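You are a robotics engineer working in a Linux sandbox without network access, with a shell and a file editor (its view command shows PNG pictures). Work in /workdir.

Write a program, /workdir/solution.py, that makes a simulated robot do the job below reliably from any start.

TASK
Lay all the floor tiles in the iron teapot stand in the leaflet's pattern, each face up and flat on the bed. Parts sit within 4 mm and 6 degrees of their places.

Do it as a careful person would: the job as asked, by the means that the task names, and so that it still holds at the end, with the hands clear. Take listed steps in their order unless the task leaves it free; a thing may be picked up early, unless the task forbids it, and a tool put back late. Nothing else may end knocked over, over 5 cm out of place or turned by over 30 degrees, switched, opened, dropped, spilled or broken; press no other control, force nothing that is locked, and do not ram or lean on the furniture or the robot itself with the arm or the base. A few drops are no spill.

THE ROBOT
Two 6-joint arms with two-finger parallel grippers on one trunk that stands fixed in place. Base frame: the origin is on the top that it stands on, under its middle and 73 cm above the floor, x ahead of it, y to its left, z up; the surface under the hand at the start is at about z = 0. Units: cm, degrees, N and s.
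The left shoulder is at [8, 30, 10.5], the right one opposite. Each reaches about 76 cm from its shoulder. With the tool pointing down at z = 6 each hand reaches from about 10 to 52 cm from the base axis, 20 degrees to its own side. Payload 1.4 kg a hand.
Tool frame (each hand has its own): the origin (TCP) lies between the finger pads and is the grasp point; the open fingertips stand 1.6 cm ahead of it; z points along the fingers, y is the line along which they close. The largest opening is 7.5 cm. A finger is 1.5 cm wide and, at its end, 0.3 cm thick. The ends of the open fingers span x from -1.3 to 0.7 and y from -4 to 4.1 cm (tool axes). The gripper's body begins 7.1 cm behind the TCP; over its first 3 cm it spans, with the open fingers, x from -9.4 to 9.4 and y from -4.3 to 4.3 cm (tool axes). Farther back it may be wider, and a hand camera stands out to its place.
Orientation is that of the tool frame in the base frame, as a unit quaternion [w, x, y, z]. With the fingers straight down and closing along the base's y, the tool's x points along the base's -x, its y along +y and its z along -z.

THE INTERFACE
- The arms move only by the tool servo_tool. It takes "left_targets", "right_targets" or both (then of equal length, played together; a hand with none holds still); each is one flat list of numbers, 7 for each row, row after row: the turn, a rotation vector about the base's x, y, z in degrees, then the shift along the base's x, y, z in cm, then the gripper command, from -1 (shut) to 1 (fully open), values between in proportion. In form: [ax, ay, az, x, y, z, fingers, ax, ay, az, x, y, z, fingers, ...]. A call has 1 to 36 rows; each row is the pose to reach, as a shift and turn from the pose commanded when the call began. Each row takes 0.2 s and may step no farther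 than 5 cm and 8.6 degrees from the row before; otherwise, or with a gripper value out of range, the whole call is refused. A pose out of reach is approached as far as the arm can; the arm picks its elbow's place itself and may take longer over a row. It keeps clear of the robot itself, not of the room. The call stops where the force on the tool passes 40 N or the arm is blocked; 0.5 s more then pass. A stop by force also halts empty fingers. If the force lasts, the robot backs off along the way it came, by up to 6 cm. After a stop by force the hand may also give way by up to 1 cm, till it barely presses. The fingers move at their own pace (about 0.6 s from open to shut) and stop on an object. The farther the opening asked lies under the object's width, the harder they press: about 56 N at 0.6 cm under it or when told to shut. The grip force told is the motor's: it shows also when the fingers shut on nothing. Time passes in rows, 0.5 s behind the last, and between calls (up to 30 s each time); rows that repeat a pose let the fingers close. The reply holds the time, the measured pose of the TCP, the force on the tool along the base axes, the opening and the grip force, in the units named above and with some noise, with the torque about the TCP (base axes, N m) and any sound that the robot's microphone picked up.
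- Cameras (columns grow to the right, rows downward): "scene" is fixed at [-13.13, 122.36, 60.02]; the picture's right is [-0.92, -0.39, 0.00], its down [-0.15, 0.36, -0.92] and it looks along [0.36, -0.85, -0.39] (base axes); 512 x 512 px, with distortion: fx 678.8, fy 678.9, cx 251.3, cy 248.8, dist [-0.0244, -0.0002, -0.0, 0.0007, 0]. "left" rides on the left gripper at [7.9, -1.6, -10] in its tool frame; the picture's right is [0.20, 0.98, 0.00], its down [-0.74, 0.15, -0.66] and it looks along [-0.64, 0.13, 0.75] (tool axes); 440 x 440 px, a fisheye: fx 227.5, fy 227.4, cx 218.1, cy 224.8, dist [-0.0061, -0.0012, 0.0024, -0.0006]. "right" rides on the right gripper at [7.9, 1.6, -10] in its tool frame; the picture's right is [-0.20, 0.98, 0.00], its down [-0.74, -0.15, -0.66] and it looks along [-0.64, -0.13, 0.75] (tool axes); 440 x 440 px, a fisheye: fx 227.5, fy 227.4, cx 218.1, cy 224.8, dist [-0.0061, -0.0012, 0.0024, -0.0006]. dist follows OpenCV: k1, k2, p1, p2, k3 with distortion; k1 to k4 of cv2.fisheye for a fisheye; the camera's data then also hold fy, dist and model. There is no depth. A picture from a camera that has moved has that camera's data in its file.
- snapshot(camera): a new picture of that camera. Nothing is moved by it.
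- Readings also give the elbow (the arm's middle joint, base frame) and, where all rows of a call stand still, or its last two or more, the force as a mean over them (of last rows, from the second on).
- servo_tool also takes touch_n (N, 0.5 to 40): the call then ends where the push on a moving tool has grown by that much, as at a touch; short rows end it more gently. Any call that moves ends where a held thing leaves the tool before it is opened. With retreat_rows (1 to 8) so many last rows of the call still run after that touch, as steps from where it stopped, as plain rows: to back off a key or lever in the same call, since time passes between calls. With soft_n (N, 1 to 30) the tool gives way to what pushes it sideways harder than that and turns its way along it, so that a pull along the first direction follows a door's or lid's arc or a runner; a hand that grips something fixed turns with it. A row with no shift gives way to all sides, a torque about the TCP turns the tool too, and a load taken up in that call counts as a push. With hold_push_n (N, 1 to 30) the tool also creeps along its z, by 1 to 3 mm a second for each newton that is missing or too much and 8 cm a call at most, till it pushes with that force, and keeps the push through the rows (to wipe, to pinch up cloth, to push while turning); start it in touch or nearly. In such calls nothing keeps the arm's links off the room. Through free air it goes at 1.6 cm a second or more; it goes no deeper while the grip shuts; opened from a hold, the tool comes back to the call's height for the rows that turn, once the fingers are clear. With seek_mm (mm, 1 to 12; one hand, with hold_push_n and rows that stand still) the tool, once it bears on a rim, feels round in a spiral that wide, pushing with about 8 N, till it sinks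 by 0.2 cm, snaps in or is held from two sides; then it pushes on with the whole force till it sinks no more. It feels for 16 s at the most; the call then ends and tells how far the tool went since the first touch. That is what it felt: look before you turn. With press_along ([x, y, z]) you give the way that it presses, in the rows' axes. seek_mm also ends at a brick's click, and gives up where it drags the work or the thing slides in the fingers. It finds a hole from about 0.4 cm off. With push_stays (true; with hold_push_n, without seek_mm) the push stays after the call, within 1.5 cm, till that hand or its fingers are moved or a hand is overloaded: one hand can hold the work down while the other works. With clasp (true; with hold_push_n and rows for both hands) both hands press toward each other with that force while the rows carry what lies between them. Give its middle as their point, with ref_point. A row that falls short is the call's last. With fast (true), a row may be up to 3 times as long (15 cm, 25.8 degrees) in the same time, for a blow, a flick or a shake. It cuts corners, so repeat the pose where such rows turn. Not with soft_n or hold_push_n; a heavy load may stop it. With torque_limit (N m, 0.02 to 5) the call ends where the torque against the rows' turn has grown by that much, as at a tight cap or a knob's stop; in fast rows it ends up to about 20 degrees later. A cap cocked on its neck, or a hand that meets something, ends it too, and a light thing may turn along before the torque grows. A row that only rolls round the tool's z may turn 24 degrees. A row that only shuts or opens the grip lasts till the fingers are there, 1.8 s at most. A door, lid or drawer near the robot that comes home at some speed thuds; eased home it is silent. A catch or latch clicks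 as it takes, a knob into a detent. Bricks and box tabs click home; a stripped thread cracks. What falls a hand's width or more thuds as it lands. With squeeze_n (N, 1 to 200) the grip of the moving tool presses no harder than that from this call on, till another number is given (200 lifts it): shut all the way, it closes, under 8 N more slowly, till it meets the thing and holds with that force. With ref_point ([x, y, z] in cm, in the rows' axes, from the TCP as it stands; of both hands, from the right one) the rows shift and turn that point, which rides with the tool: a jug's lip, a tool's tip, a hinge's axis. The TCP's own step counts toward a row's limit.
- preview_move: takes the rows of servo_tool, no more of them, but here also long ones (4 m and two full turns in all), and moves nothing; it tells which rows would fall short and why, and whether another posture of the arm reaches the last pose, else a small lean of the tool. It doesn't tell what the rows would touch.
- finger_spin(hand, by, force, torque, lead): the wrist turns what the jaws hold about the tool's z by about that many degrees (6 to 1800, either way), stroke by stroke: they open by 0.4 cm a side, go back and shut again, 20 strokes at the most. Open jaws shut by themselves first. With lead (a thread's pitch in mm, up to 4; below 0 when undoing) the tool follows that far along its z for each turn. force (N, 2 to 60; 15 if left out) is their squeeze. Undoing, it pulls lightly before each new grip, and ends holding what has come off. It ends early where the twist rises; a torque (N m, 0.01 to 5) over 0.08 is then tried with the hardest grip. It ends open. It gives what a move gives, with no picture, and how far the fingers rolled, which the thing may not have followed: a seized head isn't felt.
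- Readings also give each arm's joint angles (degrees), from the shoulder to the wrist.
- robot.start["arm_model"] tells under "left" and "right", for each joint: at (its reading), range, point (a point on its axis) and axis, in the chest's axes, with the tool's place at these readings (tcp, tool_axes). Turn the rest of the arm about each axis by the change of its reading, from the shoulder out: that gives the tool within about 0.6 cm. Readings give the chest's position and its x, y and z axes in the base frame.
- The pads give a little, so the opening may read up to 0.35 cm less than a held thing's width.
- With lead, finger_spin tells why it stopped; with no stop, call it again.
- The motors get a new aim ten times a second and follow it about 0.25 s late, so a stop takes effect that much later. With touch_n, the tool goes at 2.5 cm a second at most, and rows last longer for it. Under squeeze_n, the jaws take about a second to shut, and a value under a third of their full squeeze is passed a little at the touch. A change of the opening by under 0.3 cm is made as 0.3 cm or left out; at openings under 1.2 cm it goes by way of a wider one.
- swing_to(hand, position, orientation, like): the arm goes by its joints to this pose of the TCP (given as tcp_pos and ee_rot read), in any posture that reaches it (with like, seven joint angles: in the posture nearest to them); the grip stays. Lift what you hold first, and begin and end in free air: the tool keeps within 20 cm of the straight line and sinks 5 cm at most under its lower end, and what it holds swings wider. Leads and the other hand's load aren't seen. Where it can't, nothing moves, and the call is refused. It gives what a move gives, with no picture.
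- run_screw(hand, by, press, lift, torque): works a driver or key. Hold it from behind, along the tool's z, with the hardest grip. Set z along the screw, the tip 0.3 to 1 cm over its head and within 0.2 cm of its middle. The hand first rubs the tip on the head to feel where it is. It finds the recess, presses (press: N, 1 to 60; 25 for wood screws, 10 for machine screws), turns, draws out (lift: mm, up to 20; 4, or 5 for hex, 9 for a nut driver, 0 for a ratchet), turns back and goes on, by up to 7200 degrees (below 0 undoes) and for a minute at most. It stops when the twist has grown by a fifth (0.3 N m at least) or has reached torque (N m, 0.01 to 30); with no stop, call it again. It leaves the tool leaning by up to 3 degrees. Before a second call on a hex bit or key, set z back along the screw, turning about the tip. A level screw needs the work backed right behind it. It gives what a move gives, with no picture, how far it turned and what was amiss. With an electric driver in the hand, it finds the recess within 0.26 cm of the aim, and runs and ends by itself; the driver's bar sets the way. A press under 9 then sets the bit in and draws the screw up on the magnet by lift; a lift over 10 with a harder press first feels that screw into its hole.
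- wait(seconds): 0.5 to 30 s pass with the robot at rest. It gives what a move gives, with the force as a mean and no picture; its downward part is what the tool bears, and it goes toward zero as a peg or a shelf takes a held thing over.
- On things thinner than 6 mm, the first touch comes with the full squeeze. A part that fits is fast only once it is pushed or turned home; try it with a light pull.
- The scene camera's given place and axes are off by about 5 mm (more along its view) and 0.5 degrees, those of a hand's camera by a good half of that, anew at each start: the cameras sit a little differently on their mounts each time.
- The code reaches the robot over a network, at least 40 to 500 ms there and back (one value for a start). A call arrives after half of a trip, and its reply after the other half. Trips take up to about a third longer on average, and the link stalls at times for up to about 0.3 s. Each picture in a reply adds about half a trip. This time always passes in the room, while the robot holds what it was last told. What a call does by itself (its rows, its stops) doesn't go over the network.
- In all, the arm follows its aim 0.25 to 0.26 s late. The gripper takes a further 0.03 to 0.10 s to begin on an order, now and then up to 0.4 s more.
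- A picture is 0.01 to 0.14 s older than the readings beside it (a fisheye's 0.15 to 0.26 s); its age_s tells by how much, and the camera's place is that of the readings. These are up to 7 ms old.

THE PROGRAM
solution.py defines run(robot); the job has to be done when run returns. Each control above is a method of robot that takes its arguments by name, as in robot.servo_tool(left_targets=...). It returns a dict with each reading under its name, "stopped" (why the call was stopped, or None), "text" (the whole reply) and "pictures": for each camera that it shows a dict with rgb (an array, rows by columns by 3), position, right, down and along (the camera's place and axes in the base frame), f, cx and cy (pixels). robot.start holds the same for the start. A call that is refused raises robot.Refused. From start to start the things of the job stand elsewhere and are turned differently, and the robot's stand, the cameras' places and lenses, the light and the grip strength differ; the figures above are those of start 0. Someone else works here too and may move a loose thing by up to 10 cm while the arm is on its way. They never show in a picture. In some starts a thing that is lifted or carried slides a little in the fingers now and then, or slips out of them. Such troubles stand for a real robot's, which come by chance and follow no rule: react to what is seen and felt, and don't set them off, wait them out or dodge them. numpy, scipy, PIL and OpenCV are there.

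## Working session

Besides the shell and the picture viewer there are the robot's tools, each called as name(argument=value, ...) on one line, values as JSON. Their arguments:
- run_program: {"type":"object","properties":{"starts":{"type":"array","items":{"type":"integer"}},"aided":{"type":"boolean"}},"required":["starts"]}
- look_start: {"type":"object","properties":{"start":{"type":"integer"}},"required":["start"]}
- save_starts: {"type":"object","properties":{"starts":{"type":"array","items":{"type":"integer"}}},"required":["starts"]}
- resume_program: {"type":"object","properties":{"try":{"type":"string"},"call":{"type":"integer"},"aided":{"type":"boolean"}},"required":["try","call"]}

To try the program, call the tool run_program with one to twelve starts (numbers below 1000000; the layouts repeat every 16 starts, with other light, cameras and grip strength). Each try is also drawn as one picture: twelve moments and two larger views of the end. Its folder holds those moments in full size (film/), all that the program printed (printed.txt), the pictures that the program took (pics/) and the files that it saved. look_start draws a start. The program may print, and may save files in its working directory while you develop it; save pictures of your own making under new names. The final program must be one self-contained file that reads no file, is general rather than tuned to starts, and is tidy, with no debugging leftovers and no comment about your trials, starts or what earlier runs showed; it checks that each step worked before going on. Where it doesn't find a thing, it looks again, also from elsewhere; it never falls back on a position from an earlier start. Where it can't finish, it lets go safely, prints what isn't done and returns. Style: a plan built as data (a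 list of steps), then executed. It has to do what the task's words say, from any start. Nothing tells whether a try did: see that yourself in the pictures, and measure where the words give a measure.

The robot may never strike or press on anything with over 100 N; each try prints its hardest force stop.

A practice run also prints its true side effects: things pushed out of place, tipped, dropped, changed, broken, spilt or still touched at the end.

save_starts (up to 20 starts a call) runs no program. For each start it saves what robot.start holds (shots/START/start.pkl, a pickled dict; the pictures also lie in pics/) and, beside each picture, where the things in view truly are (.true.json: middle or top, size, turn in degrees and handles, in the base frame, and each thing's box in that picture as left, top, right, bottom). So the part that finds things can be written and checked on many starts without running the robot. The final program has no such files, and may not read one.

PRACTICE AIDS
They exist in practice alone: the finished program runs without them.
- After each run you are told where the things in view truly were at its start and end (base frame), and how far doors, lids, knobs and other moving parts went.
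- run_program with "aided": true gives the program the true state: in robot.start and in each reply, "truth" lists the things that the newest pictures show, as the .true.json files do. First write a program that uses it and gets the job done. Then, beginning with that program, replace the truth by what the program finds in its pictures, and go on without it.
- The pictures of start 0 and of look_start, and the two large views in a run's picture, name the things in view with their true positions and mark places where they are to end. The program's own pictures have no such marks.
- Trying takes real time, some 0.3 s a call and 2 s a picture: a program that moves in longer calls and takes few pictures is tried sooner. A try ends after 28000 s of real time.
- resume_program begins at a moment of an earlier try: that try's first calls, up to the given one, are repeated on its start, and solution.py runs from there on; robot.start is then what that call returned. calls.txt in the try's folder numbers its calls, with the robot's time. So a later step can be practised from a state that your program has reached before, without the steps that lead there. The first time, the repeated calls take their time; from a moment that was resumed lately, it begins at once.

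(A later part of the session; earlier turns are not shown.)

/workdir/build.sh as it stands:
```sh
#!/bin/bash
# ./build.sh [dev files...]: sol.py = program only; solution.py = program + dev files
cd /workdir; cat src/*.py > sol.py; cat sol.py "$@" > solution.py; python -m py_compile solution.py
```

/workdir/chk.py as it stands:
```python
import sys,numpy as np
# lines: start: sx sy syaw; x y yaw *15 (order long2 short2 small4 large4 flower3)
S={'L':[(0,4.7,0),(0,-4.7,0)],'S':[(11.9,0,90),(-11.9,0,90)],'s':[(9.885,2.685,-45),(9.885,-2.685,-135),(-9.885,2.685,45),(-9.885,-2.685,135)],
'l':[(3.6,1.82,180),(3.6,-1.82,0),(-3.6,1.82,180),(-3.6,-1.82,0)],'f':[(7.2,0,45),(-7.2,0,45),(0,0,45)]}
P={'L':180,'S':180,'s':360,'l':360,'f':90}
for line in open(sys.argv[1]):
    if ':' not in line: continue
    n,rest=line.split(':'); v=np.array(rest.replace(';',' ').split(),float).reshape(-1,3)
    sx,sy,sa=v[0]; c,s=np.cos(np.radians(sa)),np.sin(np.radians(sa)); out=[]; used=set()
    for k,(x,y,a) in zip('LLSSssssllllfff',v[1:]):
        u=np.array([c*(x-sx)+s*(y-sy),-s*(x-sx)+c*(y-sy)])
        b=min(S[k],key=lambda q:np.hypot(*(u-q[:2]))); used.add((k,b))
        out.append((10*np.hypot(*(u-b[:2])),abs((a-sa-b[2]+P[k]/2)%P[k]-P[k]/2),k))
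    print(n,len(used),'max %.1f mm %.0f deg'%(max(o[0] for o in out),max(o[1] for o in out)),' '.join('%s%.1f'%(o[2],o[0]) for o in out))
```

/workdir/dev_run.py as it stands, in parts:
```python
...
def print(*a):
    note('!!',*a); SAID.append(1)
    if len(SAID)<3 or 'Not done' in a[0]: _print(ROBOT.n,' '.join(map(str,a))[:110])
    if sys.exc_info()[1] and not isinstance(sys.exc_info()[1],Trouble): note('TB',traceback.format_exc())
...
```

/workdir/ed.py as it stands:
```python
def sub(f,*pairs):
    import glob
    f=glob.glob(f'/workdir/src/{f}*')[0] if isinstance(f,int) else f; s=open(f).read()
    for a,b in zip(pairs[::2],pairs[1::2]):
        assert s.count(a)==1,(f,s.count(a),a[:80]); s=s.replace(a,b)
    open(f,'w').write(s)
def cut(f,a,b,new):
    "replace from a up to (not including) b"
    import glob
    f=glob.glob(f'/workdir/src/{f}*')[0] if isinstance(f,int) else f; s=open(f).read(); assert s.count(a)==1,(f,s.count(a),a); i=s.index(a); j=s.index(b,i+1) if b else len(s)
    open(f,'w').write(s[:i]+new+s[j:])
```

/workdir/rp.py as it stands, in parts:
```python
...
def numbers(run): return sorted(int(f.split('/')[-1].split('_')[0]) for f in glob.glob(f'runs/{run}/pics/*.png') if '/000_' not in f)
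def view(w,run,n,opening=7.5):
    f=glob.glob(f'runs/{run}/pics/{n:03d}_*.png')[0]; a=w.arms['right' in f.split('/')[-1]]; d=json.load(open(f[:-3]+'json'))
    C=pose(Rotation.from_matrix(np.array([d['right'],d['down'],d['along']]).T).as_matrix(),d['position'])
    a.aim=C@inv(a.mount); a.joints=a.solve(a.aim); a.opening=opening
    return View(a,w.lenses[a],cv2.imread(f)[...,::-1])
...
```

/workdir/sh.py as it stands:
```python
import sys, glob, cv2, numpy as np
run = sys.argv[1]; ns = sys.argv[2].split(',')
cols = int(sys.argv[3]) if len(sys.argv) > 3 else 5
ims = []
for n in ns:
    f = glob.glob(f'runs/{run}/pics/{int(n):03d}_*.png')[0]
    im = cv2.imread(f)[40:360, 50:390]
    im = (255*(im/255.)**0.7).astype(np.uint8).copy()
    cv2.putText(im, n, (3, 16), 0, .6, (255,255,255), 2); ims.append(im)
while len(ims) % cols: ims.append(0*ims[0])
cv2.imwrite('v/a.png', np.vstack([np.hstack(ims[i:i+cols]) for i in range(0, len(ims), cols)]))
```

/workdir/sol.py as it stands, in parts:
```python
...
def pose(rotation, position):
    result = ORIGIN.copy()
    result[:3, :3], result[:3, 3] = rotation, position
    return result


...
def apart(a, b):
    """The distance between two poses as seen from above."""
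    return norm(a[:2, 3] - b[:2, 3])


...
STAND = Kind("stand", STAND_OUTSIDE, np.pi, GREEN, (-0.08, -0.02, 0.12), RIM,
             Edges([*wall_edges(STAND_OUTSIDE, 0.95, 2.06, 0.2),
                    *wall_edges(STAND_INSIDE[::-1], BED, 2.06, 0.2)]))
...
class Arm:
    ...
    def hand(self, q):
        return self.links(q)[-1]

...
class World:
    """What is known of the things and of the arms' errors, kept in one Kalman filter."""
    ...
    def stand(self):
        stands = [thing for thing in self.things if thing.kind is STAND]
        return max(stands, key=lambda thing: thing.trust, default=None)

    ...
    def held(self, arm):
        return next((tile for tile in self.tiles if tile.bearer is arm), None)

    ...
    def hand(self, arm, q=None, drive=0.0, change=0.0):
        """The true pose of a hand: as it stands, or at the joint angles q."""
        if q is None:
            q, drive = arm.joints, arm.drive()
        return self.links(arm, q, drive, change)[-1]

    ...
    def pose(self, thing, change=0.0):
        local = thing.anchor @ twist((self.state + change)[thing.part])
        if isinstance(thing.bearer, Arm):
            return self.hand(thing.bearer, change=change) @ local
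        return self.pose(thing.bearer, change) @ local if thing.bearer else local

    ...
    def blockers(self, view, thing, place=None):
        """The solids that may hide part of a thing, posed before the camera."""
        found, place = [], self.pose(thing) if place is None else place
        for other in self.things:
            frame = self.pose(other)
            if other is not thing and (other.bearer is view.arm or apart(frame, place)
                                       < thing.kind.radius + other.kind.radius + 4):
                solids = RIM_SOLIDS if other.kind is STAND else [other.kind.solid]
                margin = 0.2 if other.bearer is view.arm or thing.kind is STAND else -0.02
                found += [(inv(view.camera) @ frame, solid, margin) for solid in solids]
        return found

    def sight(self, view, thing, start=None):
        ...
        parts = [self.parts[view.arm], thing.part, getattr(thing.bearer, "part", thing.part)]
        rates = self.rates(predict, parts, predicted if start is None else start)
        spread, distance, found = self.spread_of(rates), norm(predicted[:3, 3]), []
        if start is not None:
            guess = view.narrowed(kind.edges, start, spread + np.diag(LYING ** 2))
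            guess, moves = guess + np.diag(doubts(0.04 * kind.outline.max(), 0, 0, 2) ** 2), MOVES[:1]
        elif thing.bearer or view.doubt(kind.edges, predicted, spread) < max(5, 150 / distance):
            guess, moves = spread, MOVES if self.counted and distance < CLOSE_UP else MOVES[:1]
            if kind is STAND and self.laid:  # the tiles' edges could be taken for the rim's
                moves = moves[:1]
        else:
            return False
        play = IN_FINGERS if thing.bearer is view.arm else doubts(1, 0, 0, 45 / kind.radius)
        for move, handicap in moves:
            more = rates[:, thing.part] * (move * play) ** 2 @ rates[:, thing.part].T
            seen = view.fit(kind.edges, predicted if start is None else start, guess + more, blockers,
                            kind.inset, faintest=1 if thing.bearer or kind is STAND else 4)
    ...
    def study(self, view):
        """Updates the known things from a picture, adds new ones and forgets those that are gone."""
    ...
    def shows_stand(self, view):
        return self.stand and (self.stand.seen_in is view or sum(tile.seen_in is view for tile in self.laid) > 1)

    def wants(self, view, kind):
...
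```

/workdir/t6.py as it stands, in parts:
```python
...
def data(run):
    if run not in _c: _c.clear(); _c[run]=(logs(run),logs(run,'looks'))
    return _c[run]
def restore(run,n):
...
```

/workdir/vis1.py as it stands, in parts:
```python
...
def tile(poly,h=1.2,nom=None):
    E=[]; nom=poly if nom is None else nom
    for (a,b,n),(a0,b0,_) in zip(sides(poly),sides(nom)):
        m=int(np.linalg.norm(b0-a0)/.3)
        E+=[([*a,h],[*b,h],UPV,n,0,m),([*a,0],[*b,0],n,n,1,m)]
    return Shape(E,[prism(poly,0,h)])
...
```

```bash
cd /workdir && head -c 400 e046.txt; echo; cat > e049.txt <<'E'
333: 40.3 -15.6 -47; 43.8 -12.2 133; 36.8 -18.8 133; 48.5 -24.4 43; 32.1 -6.8 43; 49.2 -20.9 -92; 35.5 -6.3 -2; 45.1 -24.6 178; 31.5 -10.3 88; 36.4 -14.3 -47; 39.4 -11.6 133; 44.3 -16.8 133; 41.5 -19.5 -47; 35.3 -10.4 -92; 45.2 -20.8 89; 40.2 -15.5 -1
334: 39.5 16.5 -135; 42.9 13.2 -135; 36.2 20.0 -135; 48.0 25.0 135; 30.9 8.2 135; 48.6 21.6 -90; 44.7 25.5 0; 30.5 11.3 90; 34.3 7.6 180; 35.7 15.2 -135; 38.3 12.6 45; 43.6 17.7 45; 40.8 20.5 -136; 44.7 21.6 -91; 34.4 11.4 0; 39.6 16.6 -1
335: 32.5 5.0 -90; 37.2 5.0 -90; 27.8 5.0 -90; 32.4 17.0 0; 32.4 -7.0 0; 29.7 14.9 45; 35.2 -4.9 -136; 29.8 -5.1 135; 35.3 15.0 -44; 30.6 1.3 -90; 34.5 8.7 90; 34.4 1.4 90; 30.5 8.8 -89; 32.6 12.4 135; 32.5 -2.3 -45; 32.5 5.1 -135
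336: 32.5 5.0 -90; 37.3 5.0 90; 27.8 5.1 90; 32.4 17.0 0; 32.4 -7.0 -180; 29.7 14.9 45; 35.2 15.0 -45; 35.2 -4.9 -135; 29.8 -5.1 134; 34.3 1.3 89; 34.5 8.6 90; 30.5 1.3 -90; 30.5 8.6 -90; 32.5 12.3 -135; 32.5 -2.4 -45; 32.4 5.0 135
337: 40.9 14.4 -136; 37.6 17.9 44; 44.3 11.0 -136; 49.5 22.8 -46; 32.3 6.0 -46; 31.7 9.4 90; 46.1 23.5 -1; 35.7 5.5 178; 50.0 19.5 -91; 42.1 18.3 -135; 36.9 13.2 -135; 44.9 15.5 45; 39.6 10.4 44; 46.0 19.6 89; 35.7 9.3 180; 40.8 14.5 -180
338: 42.0 17.2 -134; 45.5 13.9 46; 38.5 20.6 46; 50.2 26.0 -44; 33.7 8.5 -44; 33.2 11.9 92; 50.9 22.6 -89; 37.1 8.1 -178; 46.9 26.4 0; 43.1 21.2 -134; 45.9 18.6 46; 38.1 15.8 -134; 40.7 13.2 46; 46.9 22.6 -180; 36.9 11.8 -178; 41.9 17.3 1
339: 40.0 -14.8 -39; 43.1 -11.2 141; 37.0 -18.6 141; 49.2 -22.5 -129; 30.7 -7.2 -129; 49.6 -19.0 -84; 30.6 -10.6 96; 45.9 -23.3 -175; 34.0 -6.4 6; 43.9 -15.9 141; 35.9 -14.1 -40; 38.5 -11.0 141; 41.6 -18.7 -39; 45.6 -19.5 96; 34.4 -10.3 -174; 39.9 -14.9 6
340: 39.9 -21.1 -45; 43.3 -17.8 135; 36.5 -24.5 -45; 48.3 -29.6 -135; 31.4 -12.6 45; 48.9 -26.3 -90; 44.8 -30.0 179; 34.8 -11.9 0; 30.8 -16.0 90; 43.8 -22.4 135; 35.9 -19.9 -45; 41.0 -25.0 -45; 38.6 -17.2 135; 44.9 -26.2 180; 34.7 -16.0 -90; 39.9 -21.1 90
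341: 28.9 -34.5 -88; 24.1 -34.6 92; 33.7 -34.2 -88; 28.4 -22.5 2; 29.3 -46.5 -178; 31.3 -24.4 -43; 25.7 -24.7 47; 26.5 -44.4 137; 32.1 -44.4 -133; 26.8 -30.9 -88; 30.9 -38.1 92; 27.1 -38.2 -87; 30.8 -30.8 92; 29.1 -41.7 47; 28.5 -27.2 -133; 29.0 -34.5 -133
342: 32.5 -15.0 -90; 37.3 -14.9 -90; 27.7 -15.0 -90; 32.5 -27.0 0; 32.5 -3.0 0; 29.8 -5.0 45; 30.0 -25.1 135; 35.3 -5.0 -45; 35.1 -25.1 -135; 30.5 -18.8 -90; 34.3 -18.7 90; 34.4 -11.4 90; 30.5 -11.3 -90; 32.5 -22.4 135; 32.5 -7.8 -45; 32.5 -15.1 -45
344: 32.5 -35.0 -90; 27.7 -35.0 90; 37.3 -35.0 90; 32.5 -47.0 0; 32.5 -23.0 -180; 29.8 -44.9 133; 35.4 -45.1 -135; 35.4 -24.9 -45; 29.7 -25.0 45; 34.3 -38.7 90; 30.5 -31.3 -90; 34.5 -31.2 90; 30.7 -38.6 -90; 32.5 -42.2 -135; 32.4 -27.7 135; 32.5 -34.9 -135
E
python3 chk.py e049.txt; sed -n 95,264p src/40_vision.py; cat a67.py
```

```text
320: 32.5 5.0 -90; 37.3 4.9 90 27.7 5.0 90 32.6 16.9 -1 32.5 -7.0 180 29.9 15.0 44 35.2 14.9 -45 35.3 -4.9 -135 29.8 -5.1 136 34.3 1.3 90 34.2 8.7 90 30.5 1.3 -90 30.5 8.7 -90 32.5 12.3 -135 32.5 -2.2 -45 32.5 5.0 135
321: 40.9 14.4 -136; 44.3 11.0 44 37.5 17.8 -136 49.4 22.8 -46 32.3 6.1 -45 35.7 5.5 179 46.0 23.3 -1 31.9 9.4 90 50.0 19.4 -90 42.0 18.4 -136 36.9 13.2 -136 44.7 15.6 44 39.7 10.5 4
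333 15 max 2.9 mm 1 deg L2.0 L0.6 S1.3 S1.3 s2.2 s2.4 s0.6 s1.4 l1.5 l2.6 l2.9 l0.8 f1.1 f0.7 f1.4
334 15 max 2.7 mm 1 deg L0.8 L1.8 S1.2 S2.2 s2.1 s1.6 s1.6 s1.1 l0.5 l0.9 l2.7 l1.7 f1.1 f0.1 f1.4
335 15 max 2.7 mm 1 deg L0.0 L0.0 S1.4 S1.4 s1.2 s0.2 s2.2 s1.6 l1.3 l2.1 l0.8 l2.7 f2.2 f1.0 f1.0
336 15 max 2.2 mm 1 deg L1.0 L1.0 S1.4 S1.4 s1.2 s1.2 s0.2 s2.2 l1.0 l1.8 l2.1 l1.8 f1.0 f2.0 f1.0
337 15 max 3.1 mm 1 deg L1.2 L1.4 S1.4 S1.4 s2.3 s3.1 s1.1 s2.1 l1.5 l1.5 l1.7 l1.9 f2.1 f1.0 f1.4
338 15 max 2.5 mm 1 deg L1.2 L1.8 S2.5 S1.4 s0.5 s1.9 s1.3 s2.3 l1.7 l1.2 l1.2 l1.8 f2.4 f2.4 f1.4
339 15 max 2.5 mm 1 deg L1.5 L1.5 S2.2 S1.2 s2.4 s0.7 s2.1 s0.9 l2.5 l2.2 l1.9 l2.3 f1.7 f0.3 f1.4
340 15 max 3.1 mm 1 deg L0.8 L1.1 S0.9 S1.2 s1.6 s1.9 s3.1 s2.1 l0.8 l1.8 l1.7 l0.8 f0.9 f1.1 f0.0
341 15 max 2.1 mm 1 deg L1.2 L1.7 S1.4 S1.1 s1.4 s1.7 s1.0 s2.1 l1.7 l0.9 l1.1 l2.1 f0.5 f1.8 f1.0
342 15 max 2.8 mm 0 deg L1.4 L1.0 S1.0 S1.0 s1.2 s2.8 s1.6 s2.3 l2.7 l1.0 l0.8 l2.1 f2.0 f0.0 f1.0
344 15 max 3.0 mm 2 deg L1.0 L1.0 S1.0 S1.0 s0.2 s3.0 s3.0 s1.6 l1.0 l2.1 l2.7 l0.2 f0.0 f1.4 f1.0
        """The tone that the bare table has, or would have, at each pixel."""
        coarse, rays = blur(tone, 1.5)[::4, ::4], self.lens.rays[::4, ::4]
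        down = np.maximum(-rays @ self.camera[2, :3], 0.01)
        rough = cv2.morphologyEx(coarse, cv2.MORPH_GRADIENT, np.ones((3, 3))).max(2)
        grey = (self.clear[::4, ::4] > 0) & (abs(coarse[..., 1:]) < [0.45, 0.075]).all(2)
        calm = grey & (rough < 0.07) & (self.camera[2, 3] / down < 80) & (coarse[..., 0] > 4.2)
        areas = (4 / self.lens.focal[0] * self.camera[2, 3]) ** 2 / down ** 3
        patches, count = ndimage.label(calm)
        wide = [patches == n for n in range(1, count + 1) if areas[patches == n].sum() > 50]
        tones = np.array([np.median(coarse[patch], axis=0) for patch in wide]).reshape(-1, 3)
        merits = [np.log(patch.sum()) - 30 * abs(green) - 4 * abs(warm)
                  for patch, (_, warm, green) in zip(wide, tones)]
        if not wide:
            return np.median(coarse[grey], axis=0)
        main = tones[np.argmax(merits)]
        bare = np.any(np.array(wide)[(abs(tones - main) < [0.3, 0.1, 0.04]).all(1)], axis=0)
        sums = np.dstack([coarse - main, np.ones(bare.shape)]) * bare[..., None]
        sums = blur(sums, 3) + 0.03 * blur(sums, 15)
        return main + cv2.resize(sums[..., :3] / (sums[..., 3:] + 1e-6), tone.shape[1::-1])

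    def coloured(self, kind):
        """The pixels that have a kind's colour. The tiles' backs look like cream in the shade."""
        tone = blur(self.tone, 1)
        beige = (abs(tone - BACK_TONE) < [0.5, 0.065, 0.04]).all(2) & (tone @ [-0.15, 1, 0] > 0.17)
        dull = kind.colour == BEIGE or (kind.colour == LIGHT and kind.height > THICK)
        return np.uint8(np.where(beige, dull, self.colours == kind.colour))

    def pixels(self, points):
        return self.lens.project(apply(inv(self.camera), points))

    def shows(self, points, blockers=()):
        """Which of the points, given before the camera, are in sight."""
        seen = sample(self.clear, self.lens.project(points)) > 0
        for frame, solid, margin in blockers:
            seen &= ~hides(solid, inv(frame)[:3, 3], apply(inv(frame), points), margin)
        return seen

    def trace(self, edges, frame, blockers):
        """The edge points in sight: index, pixel, outward normal and its rate with the pose."""
        eye = unit(inv(frame)[:3, 3] - edges.points)
        facing = np.maximum((eye * edges.first).sum(1), (eye * edges.second).sum(1)) > 0.03
        index = np.flatnonzero(facing & self.shows(apply(frame, edges.points), blockers))
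        points = edges.points[index]
        pixels = self.lens.project(apply(frame, points))
        ahead = self.lens.project(apply(frame, points + 0.01 * edges.along[index]))
        normals = unit(ahead - pixels) @ [[0, 1], [-1, 0]]
        rates = slope(lambda six: (self.lens.project(apply(frame @ twist(six), points))
                                   * normals).sum(1), 6)
        return index, pixels, normals, rates

    def contrast(self, pixels, normals, reach, own):
        """The change of colour across each edge point, and whether the thing's own colour ends there."""
        steps = np.arange(-reach - 1.5, reach + 0.6, 0.5)
        across = pixels[:, None] + steps[:, None] * normals[:, None]
        aside = normals[:, None] @ [[0, 1], [-1, 0]]
        colours = sum(sample(self.rgb, across + n * aside, cv2.INTER_CUBIC) for n in (-1, 0, 1)) / 3
        change = norm(colours[:, 4:] - colours[:, 2:-2], axis=2)
        away = np.nan_to_num(norm(colours - own[:, None], axis=2))
        ends = np.where(away[:, 4:] < away[:, 2:-2], 0.1, 1) / (1 + (away[:, :-4] / (12 + 0.1 * change)) ** 2)
        return steps[3:-1], change, np.maximum(ends, 0.1)

    def doubt(self, edges, frame, spread):
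        """By how many pixels the edges may well be off."""
        rates = self.trace(edges, frame, ())[3]
        return np.sqrt(((rates @ spread) * rates).sum(1).max(initial=0))

    def narrowed(self, edges, frame, spread):
        """What is left of a pose's spread once its edges are known to within a pixel or two."""
        rates = self.trace(edges, frame, ())[3]
        return inv(inv(spread) + rates.T @ rates / (2 * len(rates) + 1))

    def search(self, edges, frame, spread, doubt, blockers, own):
        """Finds the edges from afar, by drawing poses from an ever narrower cloud."""
        index, pixels, normals, rates = self.trace(edges, frame, blockers)
        if doubt < 1 or len(index) < 10:
            return np.zeros(6)
        steps, change, ends = self.contrast(pixels, normals, int(3 * doubt + 2), own(frame, index))
        sharp = change - ndimage.grey_opening(change, size=(1, 11))
        merit = sharp / (sharp + 7) * (ends if doubt < 4 else 1)
        random, mean, cloud = np.random.default_rng(0), np.zeros(6), spread
        for width in np.geomspace(doubt + 1, 1, 11):
            smooth = ndimage.gaussian_filter1d(merit, width, axis=1)
            tries = random.multivariate_normal(mean, cloud, 800, method="cholesky")
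            bins = np.clip(np.rint(2 * (tries @ rates.T - steps[0])).astype(int), 0, len(steps) - 1)
            scores = (smooth[np.arange(len(index)), bins].sum(1)
                      - 0.2 * ((tries @ inv(spread)) * tries).sum(1))
            best = tries[np.argsort(-scores)[:50]]
            mean, cloud = best.mean(0), (best - mean).T @ (best - mean) / 42
        return mean

    def fit(self, edges, start, spread, blockers=(), inset=None, faintest=1):
        """Fits a thing's edges to the picture. Its own colour shows at the inset points."""
        def own(frame, index):
            if inset is None:
                return np.full((len(index), 3), np.nan)
            colours = sample(self.rgb, self.lens.project(apply(frame, inset[index])))
            return np.where(edges.weight[index, None] == 1, colours, np.nan)

        doubt = self.doubt(edges, start, spread)
        if doubt > 40:
            return None
        moved = self.search(edges, start, spread, doubt, blockers, own)
        moved += self.search(edges, start @ twist(moved), spread / 9, doubt / 3, blockers, own)
        for width in (2.0, 1.4, 1.2):
            frame = start @ twist(moved)
            index, pixels, normals, rates = self.trace(edges, frame, blockers)
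            if len(index) < 10:
                return None
            offsets, strength, ends = nearest_peaks(*self.contrast(pixels, normals, 4, own(frame, index)), width)
            line = edges.line[index]
            crowd = np.bincount(line, minlength=1)[line]
            worth = edges.weight[index] * ends * strength / (strength + 10) * np.minimum(3 / crowd, 0.5)
            step = np.zeros(6)
            for _ in range(6):
                misfit = offsets - rates @ step
                weighted = rates.T * worth / (PIXEL_NOISE * (1 + (misfit / (0.6 * width)) ** 2)) ** 2
                step = solve(weighted @ rates + inv(spread), weighted @ offsets - solve(spread, moved))
            moved = moved + step
        columns = edges.column[index]
        found = columns[(abs(misfit) < 1) & (strength > 1.5 * self.grain + faintest)]
        support = np.average(np.isin(columns, found),
                             weights=np.minimum(crowd ** -0.5, 0.35) / np.bincount(columns)[columns])
        return Sighting(frame, weighted @ rates, weighted @ offsets, support, doubt)

    def patches(self, kind, part, least):
        """The patches in a part of the picture that have a kind's colour and roughly its size."""
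        eye, rays = self.camera[:3, 3], self.lens.rays @ self.camera[:3, :3].T
        down = np.maximum(-rays[..., 2], 0.01)
        areas = ((eye[2] - THICK) / self.lens.focal[0]) ** 2 / down ** 3
        right = (self.colours == kind.colour) & (part > 0) & (eye[2] / down < 85) & (down > 0.33)
        ground = eye[:2] + rays[right, :2] * eye[2] / down[right, None]
        right[right] = np.min([outside(faces(foot), ground) for foot in FEET], axis=0) > 0.1
        labels, count = ndimage.label(ndimage.binary_opening(right))
        sizes = ndimage.sum(areas, labels, np.arange(count) + 1) / ConvexHull(kind.outline).volume
        return [labels == n + 1 for n in np.flatnonzero((least < sizes) & (sizes < 5))]

    def match(self, kind, votes):
        """The pose on the table in which a thing of this kind covers the pixels that vote for it most."""
        eye, height = self.camera[:3, 3], kind.height
        rays = self.lens.rays[votes == 1] @ self.camera[:3, :3].T
        middle = eye[:2] + np.median(rays[:, :2] / rays[:, 2:], axis=0) * (height - eye[2])
        cell = kind.radius / 24
        grid = middle + cell * np.mgrid[-64:65, -64:65].T
        votes = sample(np.float32(votes),
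                       self.pixels(np.dstack([grid, np.full((129, 129), height)])), cv2.INTER_LINEAR)
        foot = (eye[:2] - middle) * height / eye[2] / cell
        found = []
        for yaw in np.linspace(0, kind.period, 36, endpoint=False):
            face, whole = np.zeros((2, 89, 89), np.float32)
            for outline in (kind.outline, HANDLES) if kind is STAND else (kind.outline,):
                top = outline @ level(0, 0, yaw)[:2, :2].T / cell + 44
                paint(face, top, 1)
                paint(whole, np.vstack([top, top + foot]), 1)
            scores = (cv2.matchTemplate(votes.clip(0), whole + 0.3 * face, cv2.TM_CCORR)
                      + cv2.matchTemplate(votes.clip(None, 0), face + 0.3 * whole, cv2.TM_CCORR))
            _, score, _, (column, row) = cv2.minMaxLoc(scores)
            found.append((score, *grid[row + 44, column + 44], yaw))
        return level(*max(found)[1:])


def nearest_peaks(steps, change, favour, width):
    """For each row, the place, height and favour of a strong peak near its middle."""
    inner, rows = change[:, 1:-1], np.arange(len(change))
    peaks = (inner >= change[:, :-2]) & (inner > change[:, 2:]) & (inner > 3)
    merit = change / (change + 10) * favour * np.exp(-0.5 * (steps / width) ** 2)
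    best = (peaks * merit[:, 1:-1]).argmax(1)
    before, peak, after = (change[rows, best + n] * peaks[rows, best] for n in range(3))
    place = steps[best + 1] + 0.25 * (after - before) / (2 * peak - before - after + 1e-6)
    return place, peak, favour[rows, best + 1]

from t6 import *
World.discover=lambda *a:0
_s=World.sight; World.sight=lambda w,v,t,s=None: t.kind is not STAND and _s(w,v,t,s)
R=[]
for run in sys.argv[2:]:
    K=data(run)[1]; ns=[n for n in K if sum(isinstance(t[2],int) for t in K[n]['things'])>=3]
    for n in ns[::-3]:
        k,w,v=restore(run,n); S=w.stand
        if apart(w.hand(v.arm),w.pose(S))>22: continue
        w.study(v)
        if sum(t.seen_in is v for t in w.laid)<3: continue
        P=inv(v.camera)@w.pose(S); row=[]
        for m in (-.02,.2,.3,.4):
            seen=v.fit(STAND.edges,P,np.diag(doubts(.1,.01,.02,.1)**2),[(a,b,max(c,m)) for a,b,c in w.blockers(v,S)],None,1)
            row.append([seen.support,*flatten(inv(P)@seen.pose)[:2]*10,*10/np.sqrt(np.diag(seen.curvature)[:2]+1e-9)] if seen else [0,0,0,99,99])
        R.append((run,n,row))
pickle.dump(R,open(sys.argv[1],'wb'))
```

```bash
cd /workdir && cat a60.py; python3 - <<'E'
from rp import *
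print(numbers('049_start343'))
E
```

```text
from rp import *
run=sys.argv[1]; last=int(sys.argv[2]); k=surveyed(run); w=k.world
for n in numbers(run)[20:]:
    if n>last: break
    v=view(w,run,n,7.5 if n<=70 else 0); w.study(v)
    if n>70 and not w.counted: w.counted=True; k.choose.note_table()
print([desc(w,t) for t in w.things]); dump(k,f'w{run[-3:]}.pkl')
[12, 15, 17, 20, 22, 24, 27, 29, 32, 34, 38, 40, 43, 45, 48, 50, 52, 55, 57, 60, 65, 69, 72, 78, 90, 95, 108, 113, 124, 129, 140, 145, 156, 161, 173, 177, 189, 194, 204, 210, 221, 226, 238, 242, 252, 257, 268, 271, 278, 283, 292, 299, 304, 308, 314, 317, 325, 331, 337, 345, 348, 358, 363, 372, 377, 382, 386, 396, 401, 408, 413, 418, 421, 431, 437, 443, 448, 453, 456, 468, 473, 480, 485, 491, 494, 504, 509, 515, 521, 526, 529, 539, 544, 552, 557, 562, 565, 576, 581, 588, 593, 598, 601, 611, 616, 622, 628, 633, 636, 646, 651, 660, 665, 670, 673, 684, 689, 695, 701, 706, 709, 719, 724, 730, 735, 740, 744, 754, 759, 765, 770, 778, 785, 788, 798, 803, 811, 817, 822, 825, 835, 840, 847, 852, 857, 860, 871, 876, 882, 887, 892, 902]
```

save_starts(starts=[343,338,333])

```text
shots/343: start.pkl, pics/000_scene.true.json, pics/000_right.true.json, pics/000_left.true.json
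shots/338: start.pkl, pics/000_scene.true.json, pics/000_right.true.json, pics/000_left.true.json
shots/333: start.pkl, pics/000_scene.true.json, pics/000_right.true.json, pics/000_left.true.json
```

```bash
cd /workdir && python3 sh.py 049_start343 292,299,304,317,331,337,345,348,372,377,408,413 4
```

```text
(no output)
```

View /workdir/v/a.png

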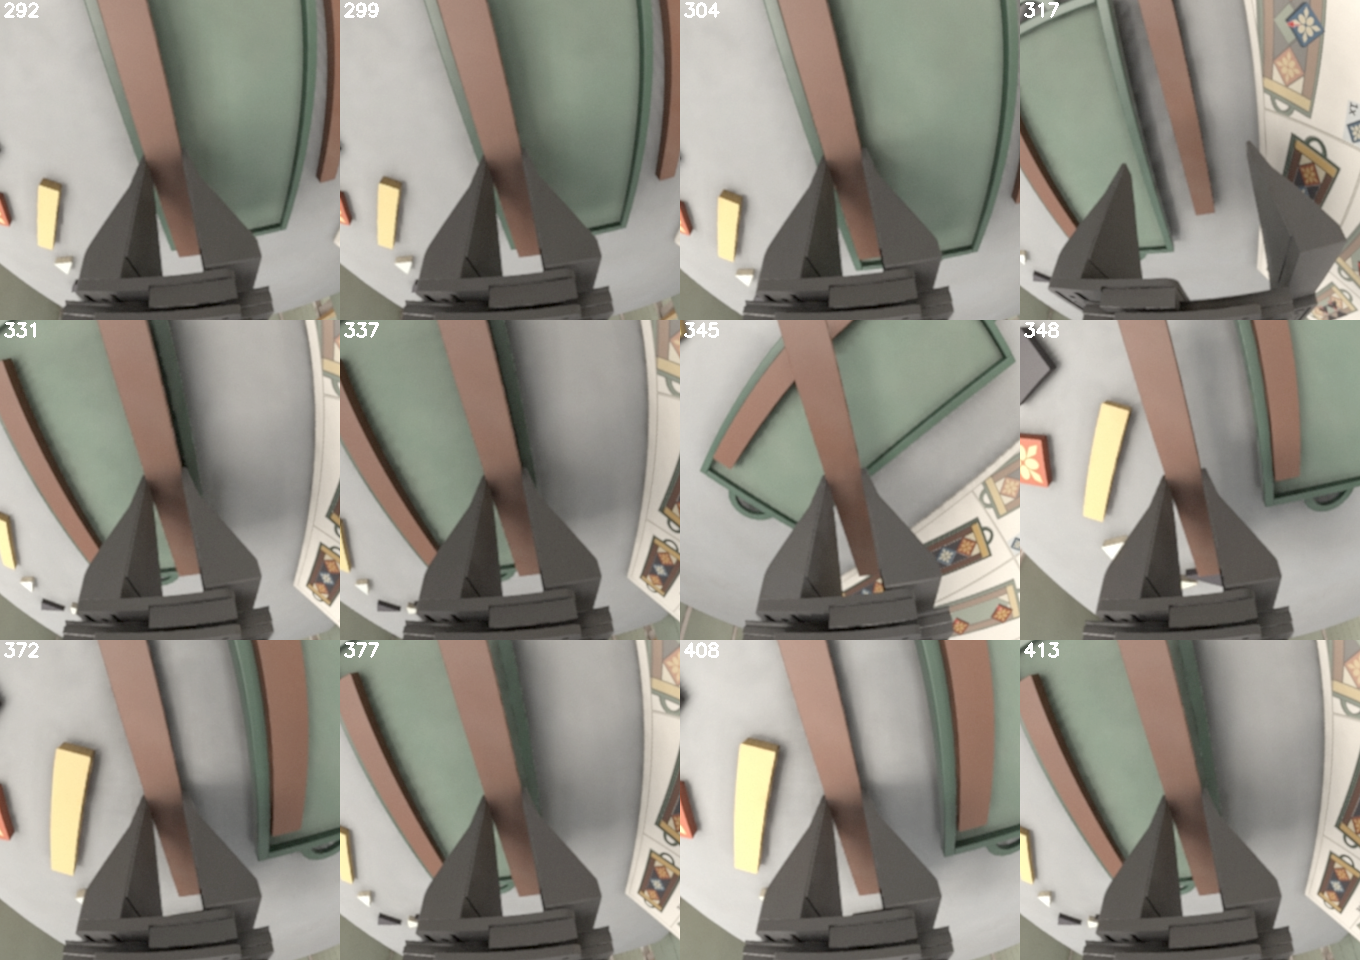

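```bash
cd /workdir && cat > a70.py <<'E'
from t6 import *
World.discover=lambda *a:0
_b=World.blockers; M=[0]
def bl(w,v,t,p=None):
    if t.kind is not STAND: return _b(w,v,t,p)
    return [(inv(v.camera)@w.pose(o),o.kind.solid,0.2 if o.bearer is v.arm else M[0]) for o in w.tiles]
World.blockers=bl
C=Counter()
for run in sys.argv[1:]:
    K=data(run)[1]
    for n in K:
        laid=sum(isinstance(t[2],int) for t in K[n]['things'])
        if laid>4 or not any(isinstance(t[2],str) for t in K[n]['things']): continue
        row=[]
        for m in (-.02,.2):
            M[0]=m; k,w,v=restore(run,n); S=w.stand
            if apart(w.hand(v.arm),w.pose(S))>14 or not w.held(v.arm): break
            w.things=[t for t in w.things if t.bearer or t is S]; w.study(v)
            row.append((S.seen_in is v,sum(t.seen_in is v for t in w.laid),round(S.support,2)))
            C[laid,m,'n']+=1; C[laid,m,'nostand']+=not row[-1][0]; C[laid,m,'fail']+=not row[-1][0] and row[-1][1]<2;  C[laid,m,'fail2']+=not row[-1][0] and row[-1][1]<max(1,min(2,laid))
        if row and not all(r[0] for r in row): print(run,n,laid,row,flush=True)
for l in range(5): print(l,[(m,*[C[l,m,x] for x in ('n','nostand','fail','fail2')]) for m in (-.02,.2)])
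E
time (timeout 400 python3 a70.py 040_start{226,227,228,229,230,231,236,237} > o1.txt 2>&1 &  timeout 400 python3 a70.py 041_start{224,235,238,239,241,242,243,244} > o2.txt 2>&1; wait); cat o1.txt o2.txt; python3 - <<'E'
from rp import *
print(numbers('049_start338')[150:330])
E
```

```text
040_start226 455 1 [(True, 1, np.float64(0.81)), (False, 1, 0)]
040_start226 563 3 [(True, 3, np.float64(0.95)), (False, 3, 0)]
040_start237 329 1 [(True, 1, np.float64(0.69)), (False, 1, 0)]
0 [(-0.02, 52, 0, 0, 0), (0.2, 52, 0, 0, 0)]
1 [(-0.02, 39, 0, 0, 0), (0.2, 39, 2, 2, 0)]
2 [(-0.02, 38, 0, 0, 0), (0.2, 38, 0, 0, 0)]
3 [(-0.02, 37, 0, 0, 0), (0.2, 37, 1, 0, 0)]
4 [(-0.02, 36, 0, 0, 0), (0.2, 36, 0, 0, 0)]
0 [(-0.02, 40, 0, 0, 0), (0.2, 40, 0, 0, 0)]
1 [(-0.02, 39, 0, 0, 0), (0.2, 39, 0, 0, 0)]
2 [(-0.02, 38, 0, 0, 0), (0.2, 38, 0, 0, 0)]
3 [(-0.02, 35, 0, 0, 0), (0.2, 35, 0, 0, 0)]
4 [(-0.02, 35, 0, 0, 0), (0.2, 35, 0, 0, 0)]
[892, 900, 905, 908, 911, 914, 917, 924, 929, 936, 940, 946, 950, 955, 961, 970, 975, 986, 989, 996, 1005, 1008, 1011, 1014, 1017, 1020, 1025, 1034, 1051, 1054, 1057, 1060, 1063, 1068, 1074, 1083, 1086, 1089, 1092, 1095, 1098, 1102, 1105, 1108, 1111, 1114, 1117, 1120, 1123, 1126, 1129, 1132, 1137, 1143, 1146, 1149, 1152, 1155, 1158, 1163, 1166, 1171, 1174, 1177, 1180, 1183, 1186, 1189, 1192, 1195, 1198, 1201, 1204, 1207, 1210, 1214, 1217, 1220, 1223, 1226, 1229, 1232, 1237, 1242, 1245, 1248, 1251, 1254, 1257, 1263, 1266, 1271, 1274, 1277, 1280, 1283, 1286, 1289, 1292, 1295, 1298, 1301, 1304, 1307, 1310, 1313, 1316, 1319, 1323, 1326, 1329, 1332, 1337, 1342, 1345, 1348, 1351, 1354, 1357, 1362, 1365, 1370, 1373, 1376, 1379, 1382, 1385, 1388, 1391, 1394, 1397, 1401, 1404, 1407, 1410, 1413, 1416, 1419, 1422, 1425, 1428, 1431, 1436, 1441, 1444, 1447, 1450, 1453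, 1456, 1461, 1465, 1470, 1473, 1476, 1479, 1482, 1485, 1488, 1491, 1494, 1497, 1500, 1503, 1506, 1509, 1512, 1515, 1518, 1521, 1524, 1527, 1531, 1536, 1541, 1544, 1547, 1550, 1553, 1556, 1561]
real	2m19.950s
user	4m10.527s
sys	0m6.541s
```

View /workdir/runs/049_start338/film.png

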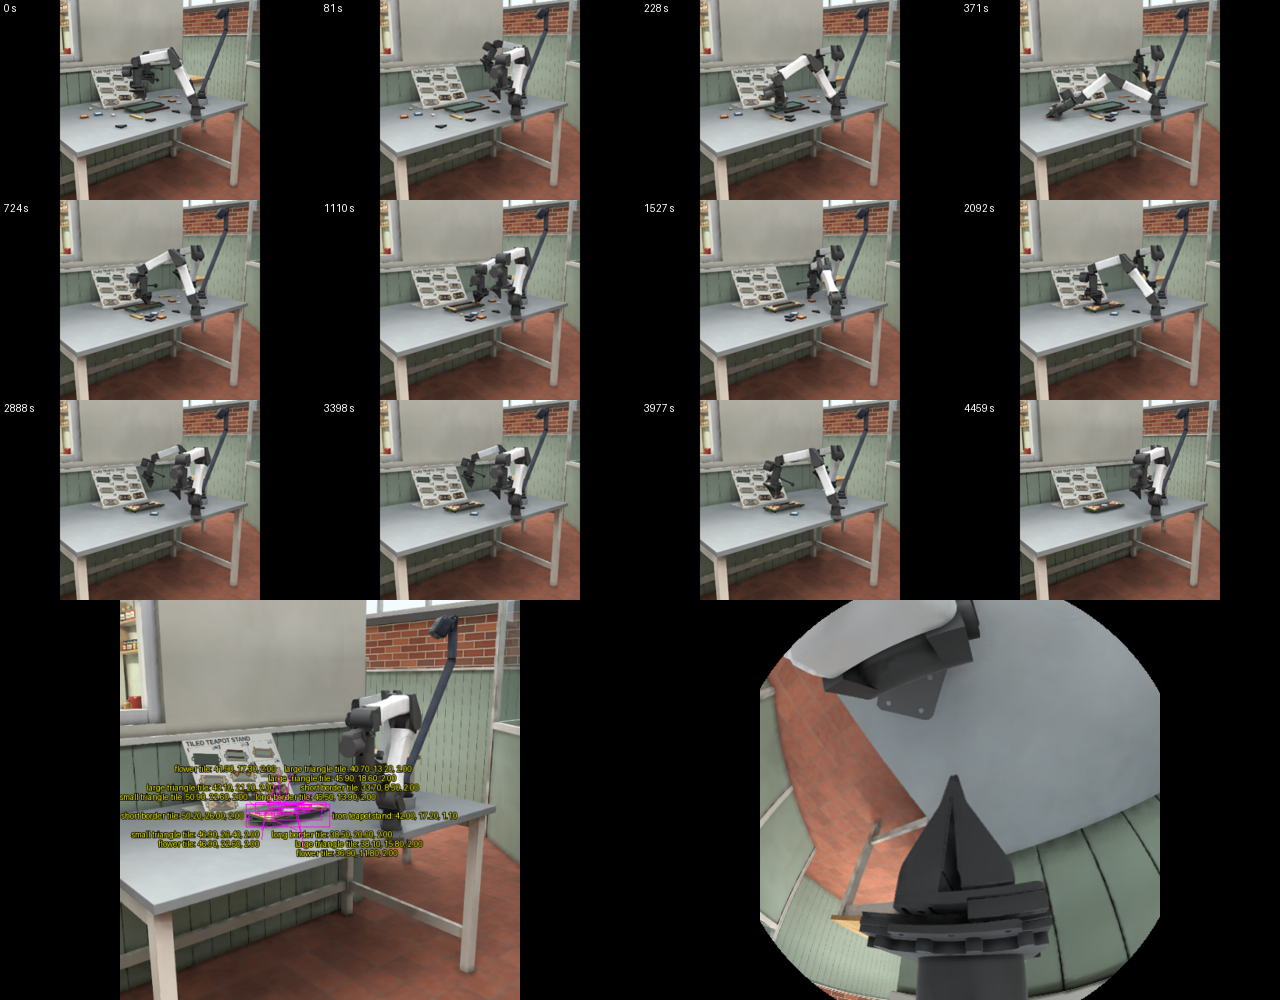

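```bash
cd /workdir && python3 - <<'E'
from ed import *
sub(50,'''        found, place = [], self.pose(thing) if place is None else place
''','''        found, place = [], self.pose(thing) if place is None else place
        lined = thing.kind is STAND and len(self.laid) > 2  # the borders' edges could be taken for the rim's
''',"other.bearer is view.arm or thing.kind is STAND else","other.bearer is view.arm or lined else",
'''        return self.stand and (self.stand.seen_in is view or sum(tile.seen_in is view for tile in self.laid) > 1)
''','''        """Whether a picture shows the stand, or the tiles in it, where they are thought to be."""
        seen = [tile.seen_in is view for tile in self.laid]
        return self.stand and (self.stand.seen_in is view or sum(seen) > 1 or seen == [True])
''',"if kind is STAND and self.laid:  # the tiles' edges could be taken for the rim's","if kind is STAND and self.laid:")
E
./build.sh; python3 sh.py 049_start338 1074,1083,1086,1089,1092,1095,1098,1102,1544,1547,1550,1553,1556,1561 5
```

```text
(no output)
```

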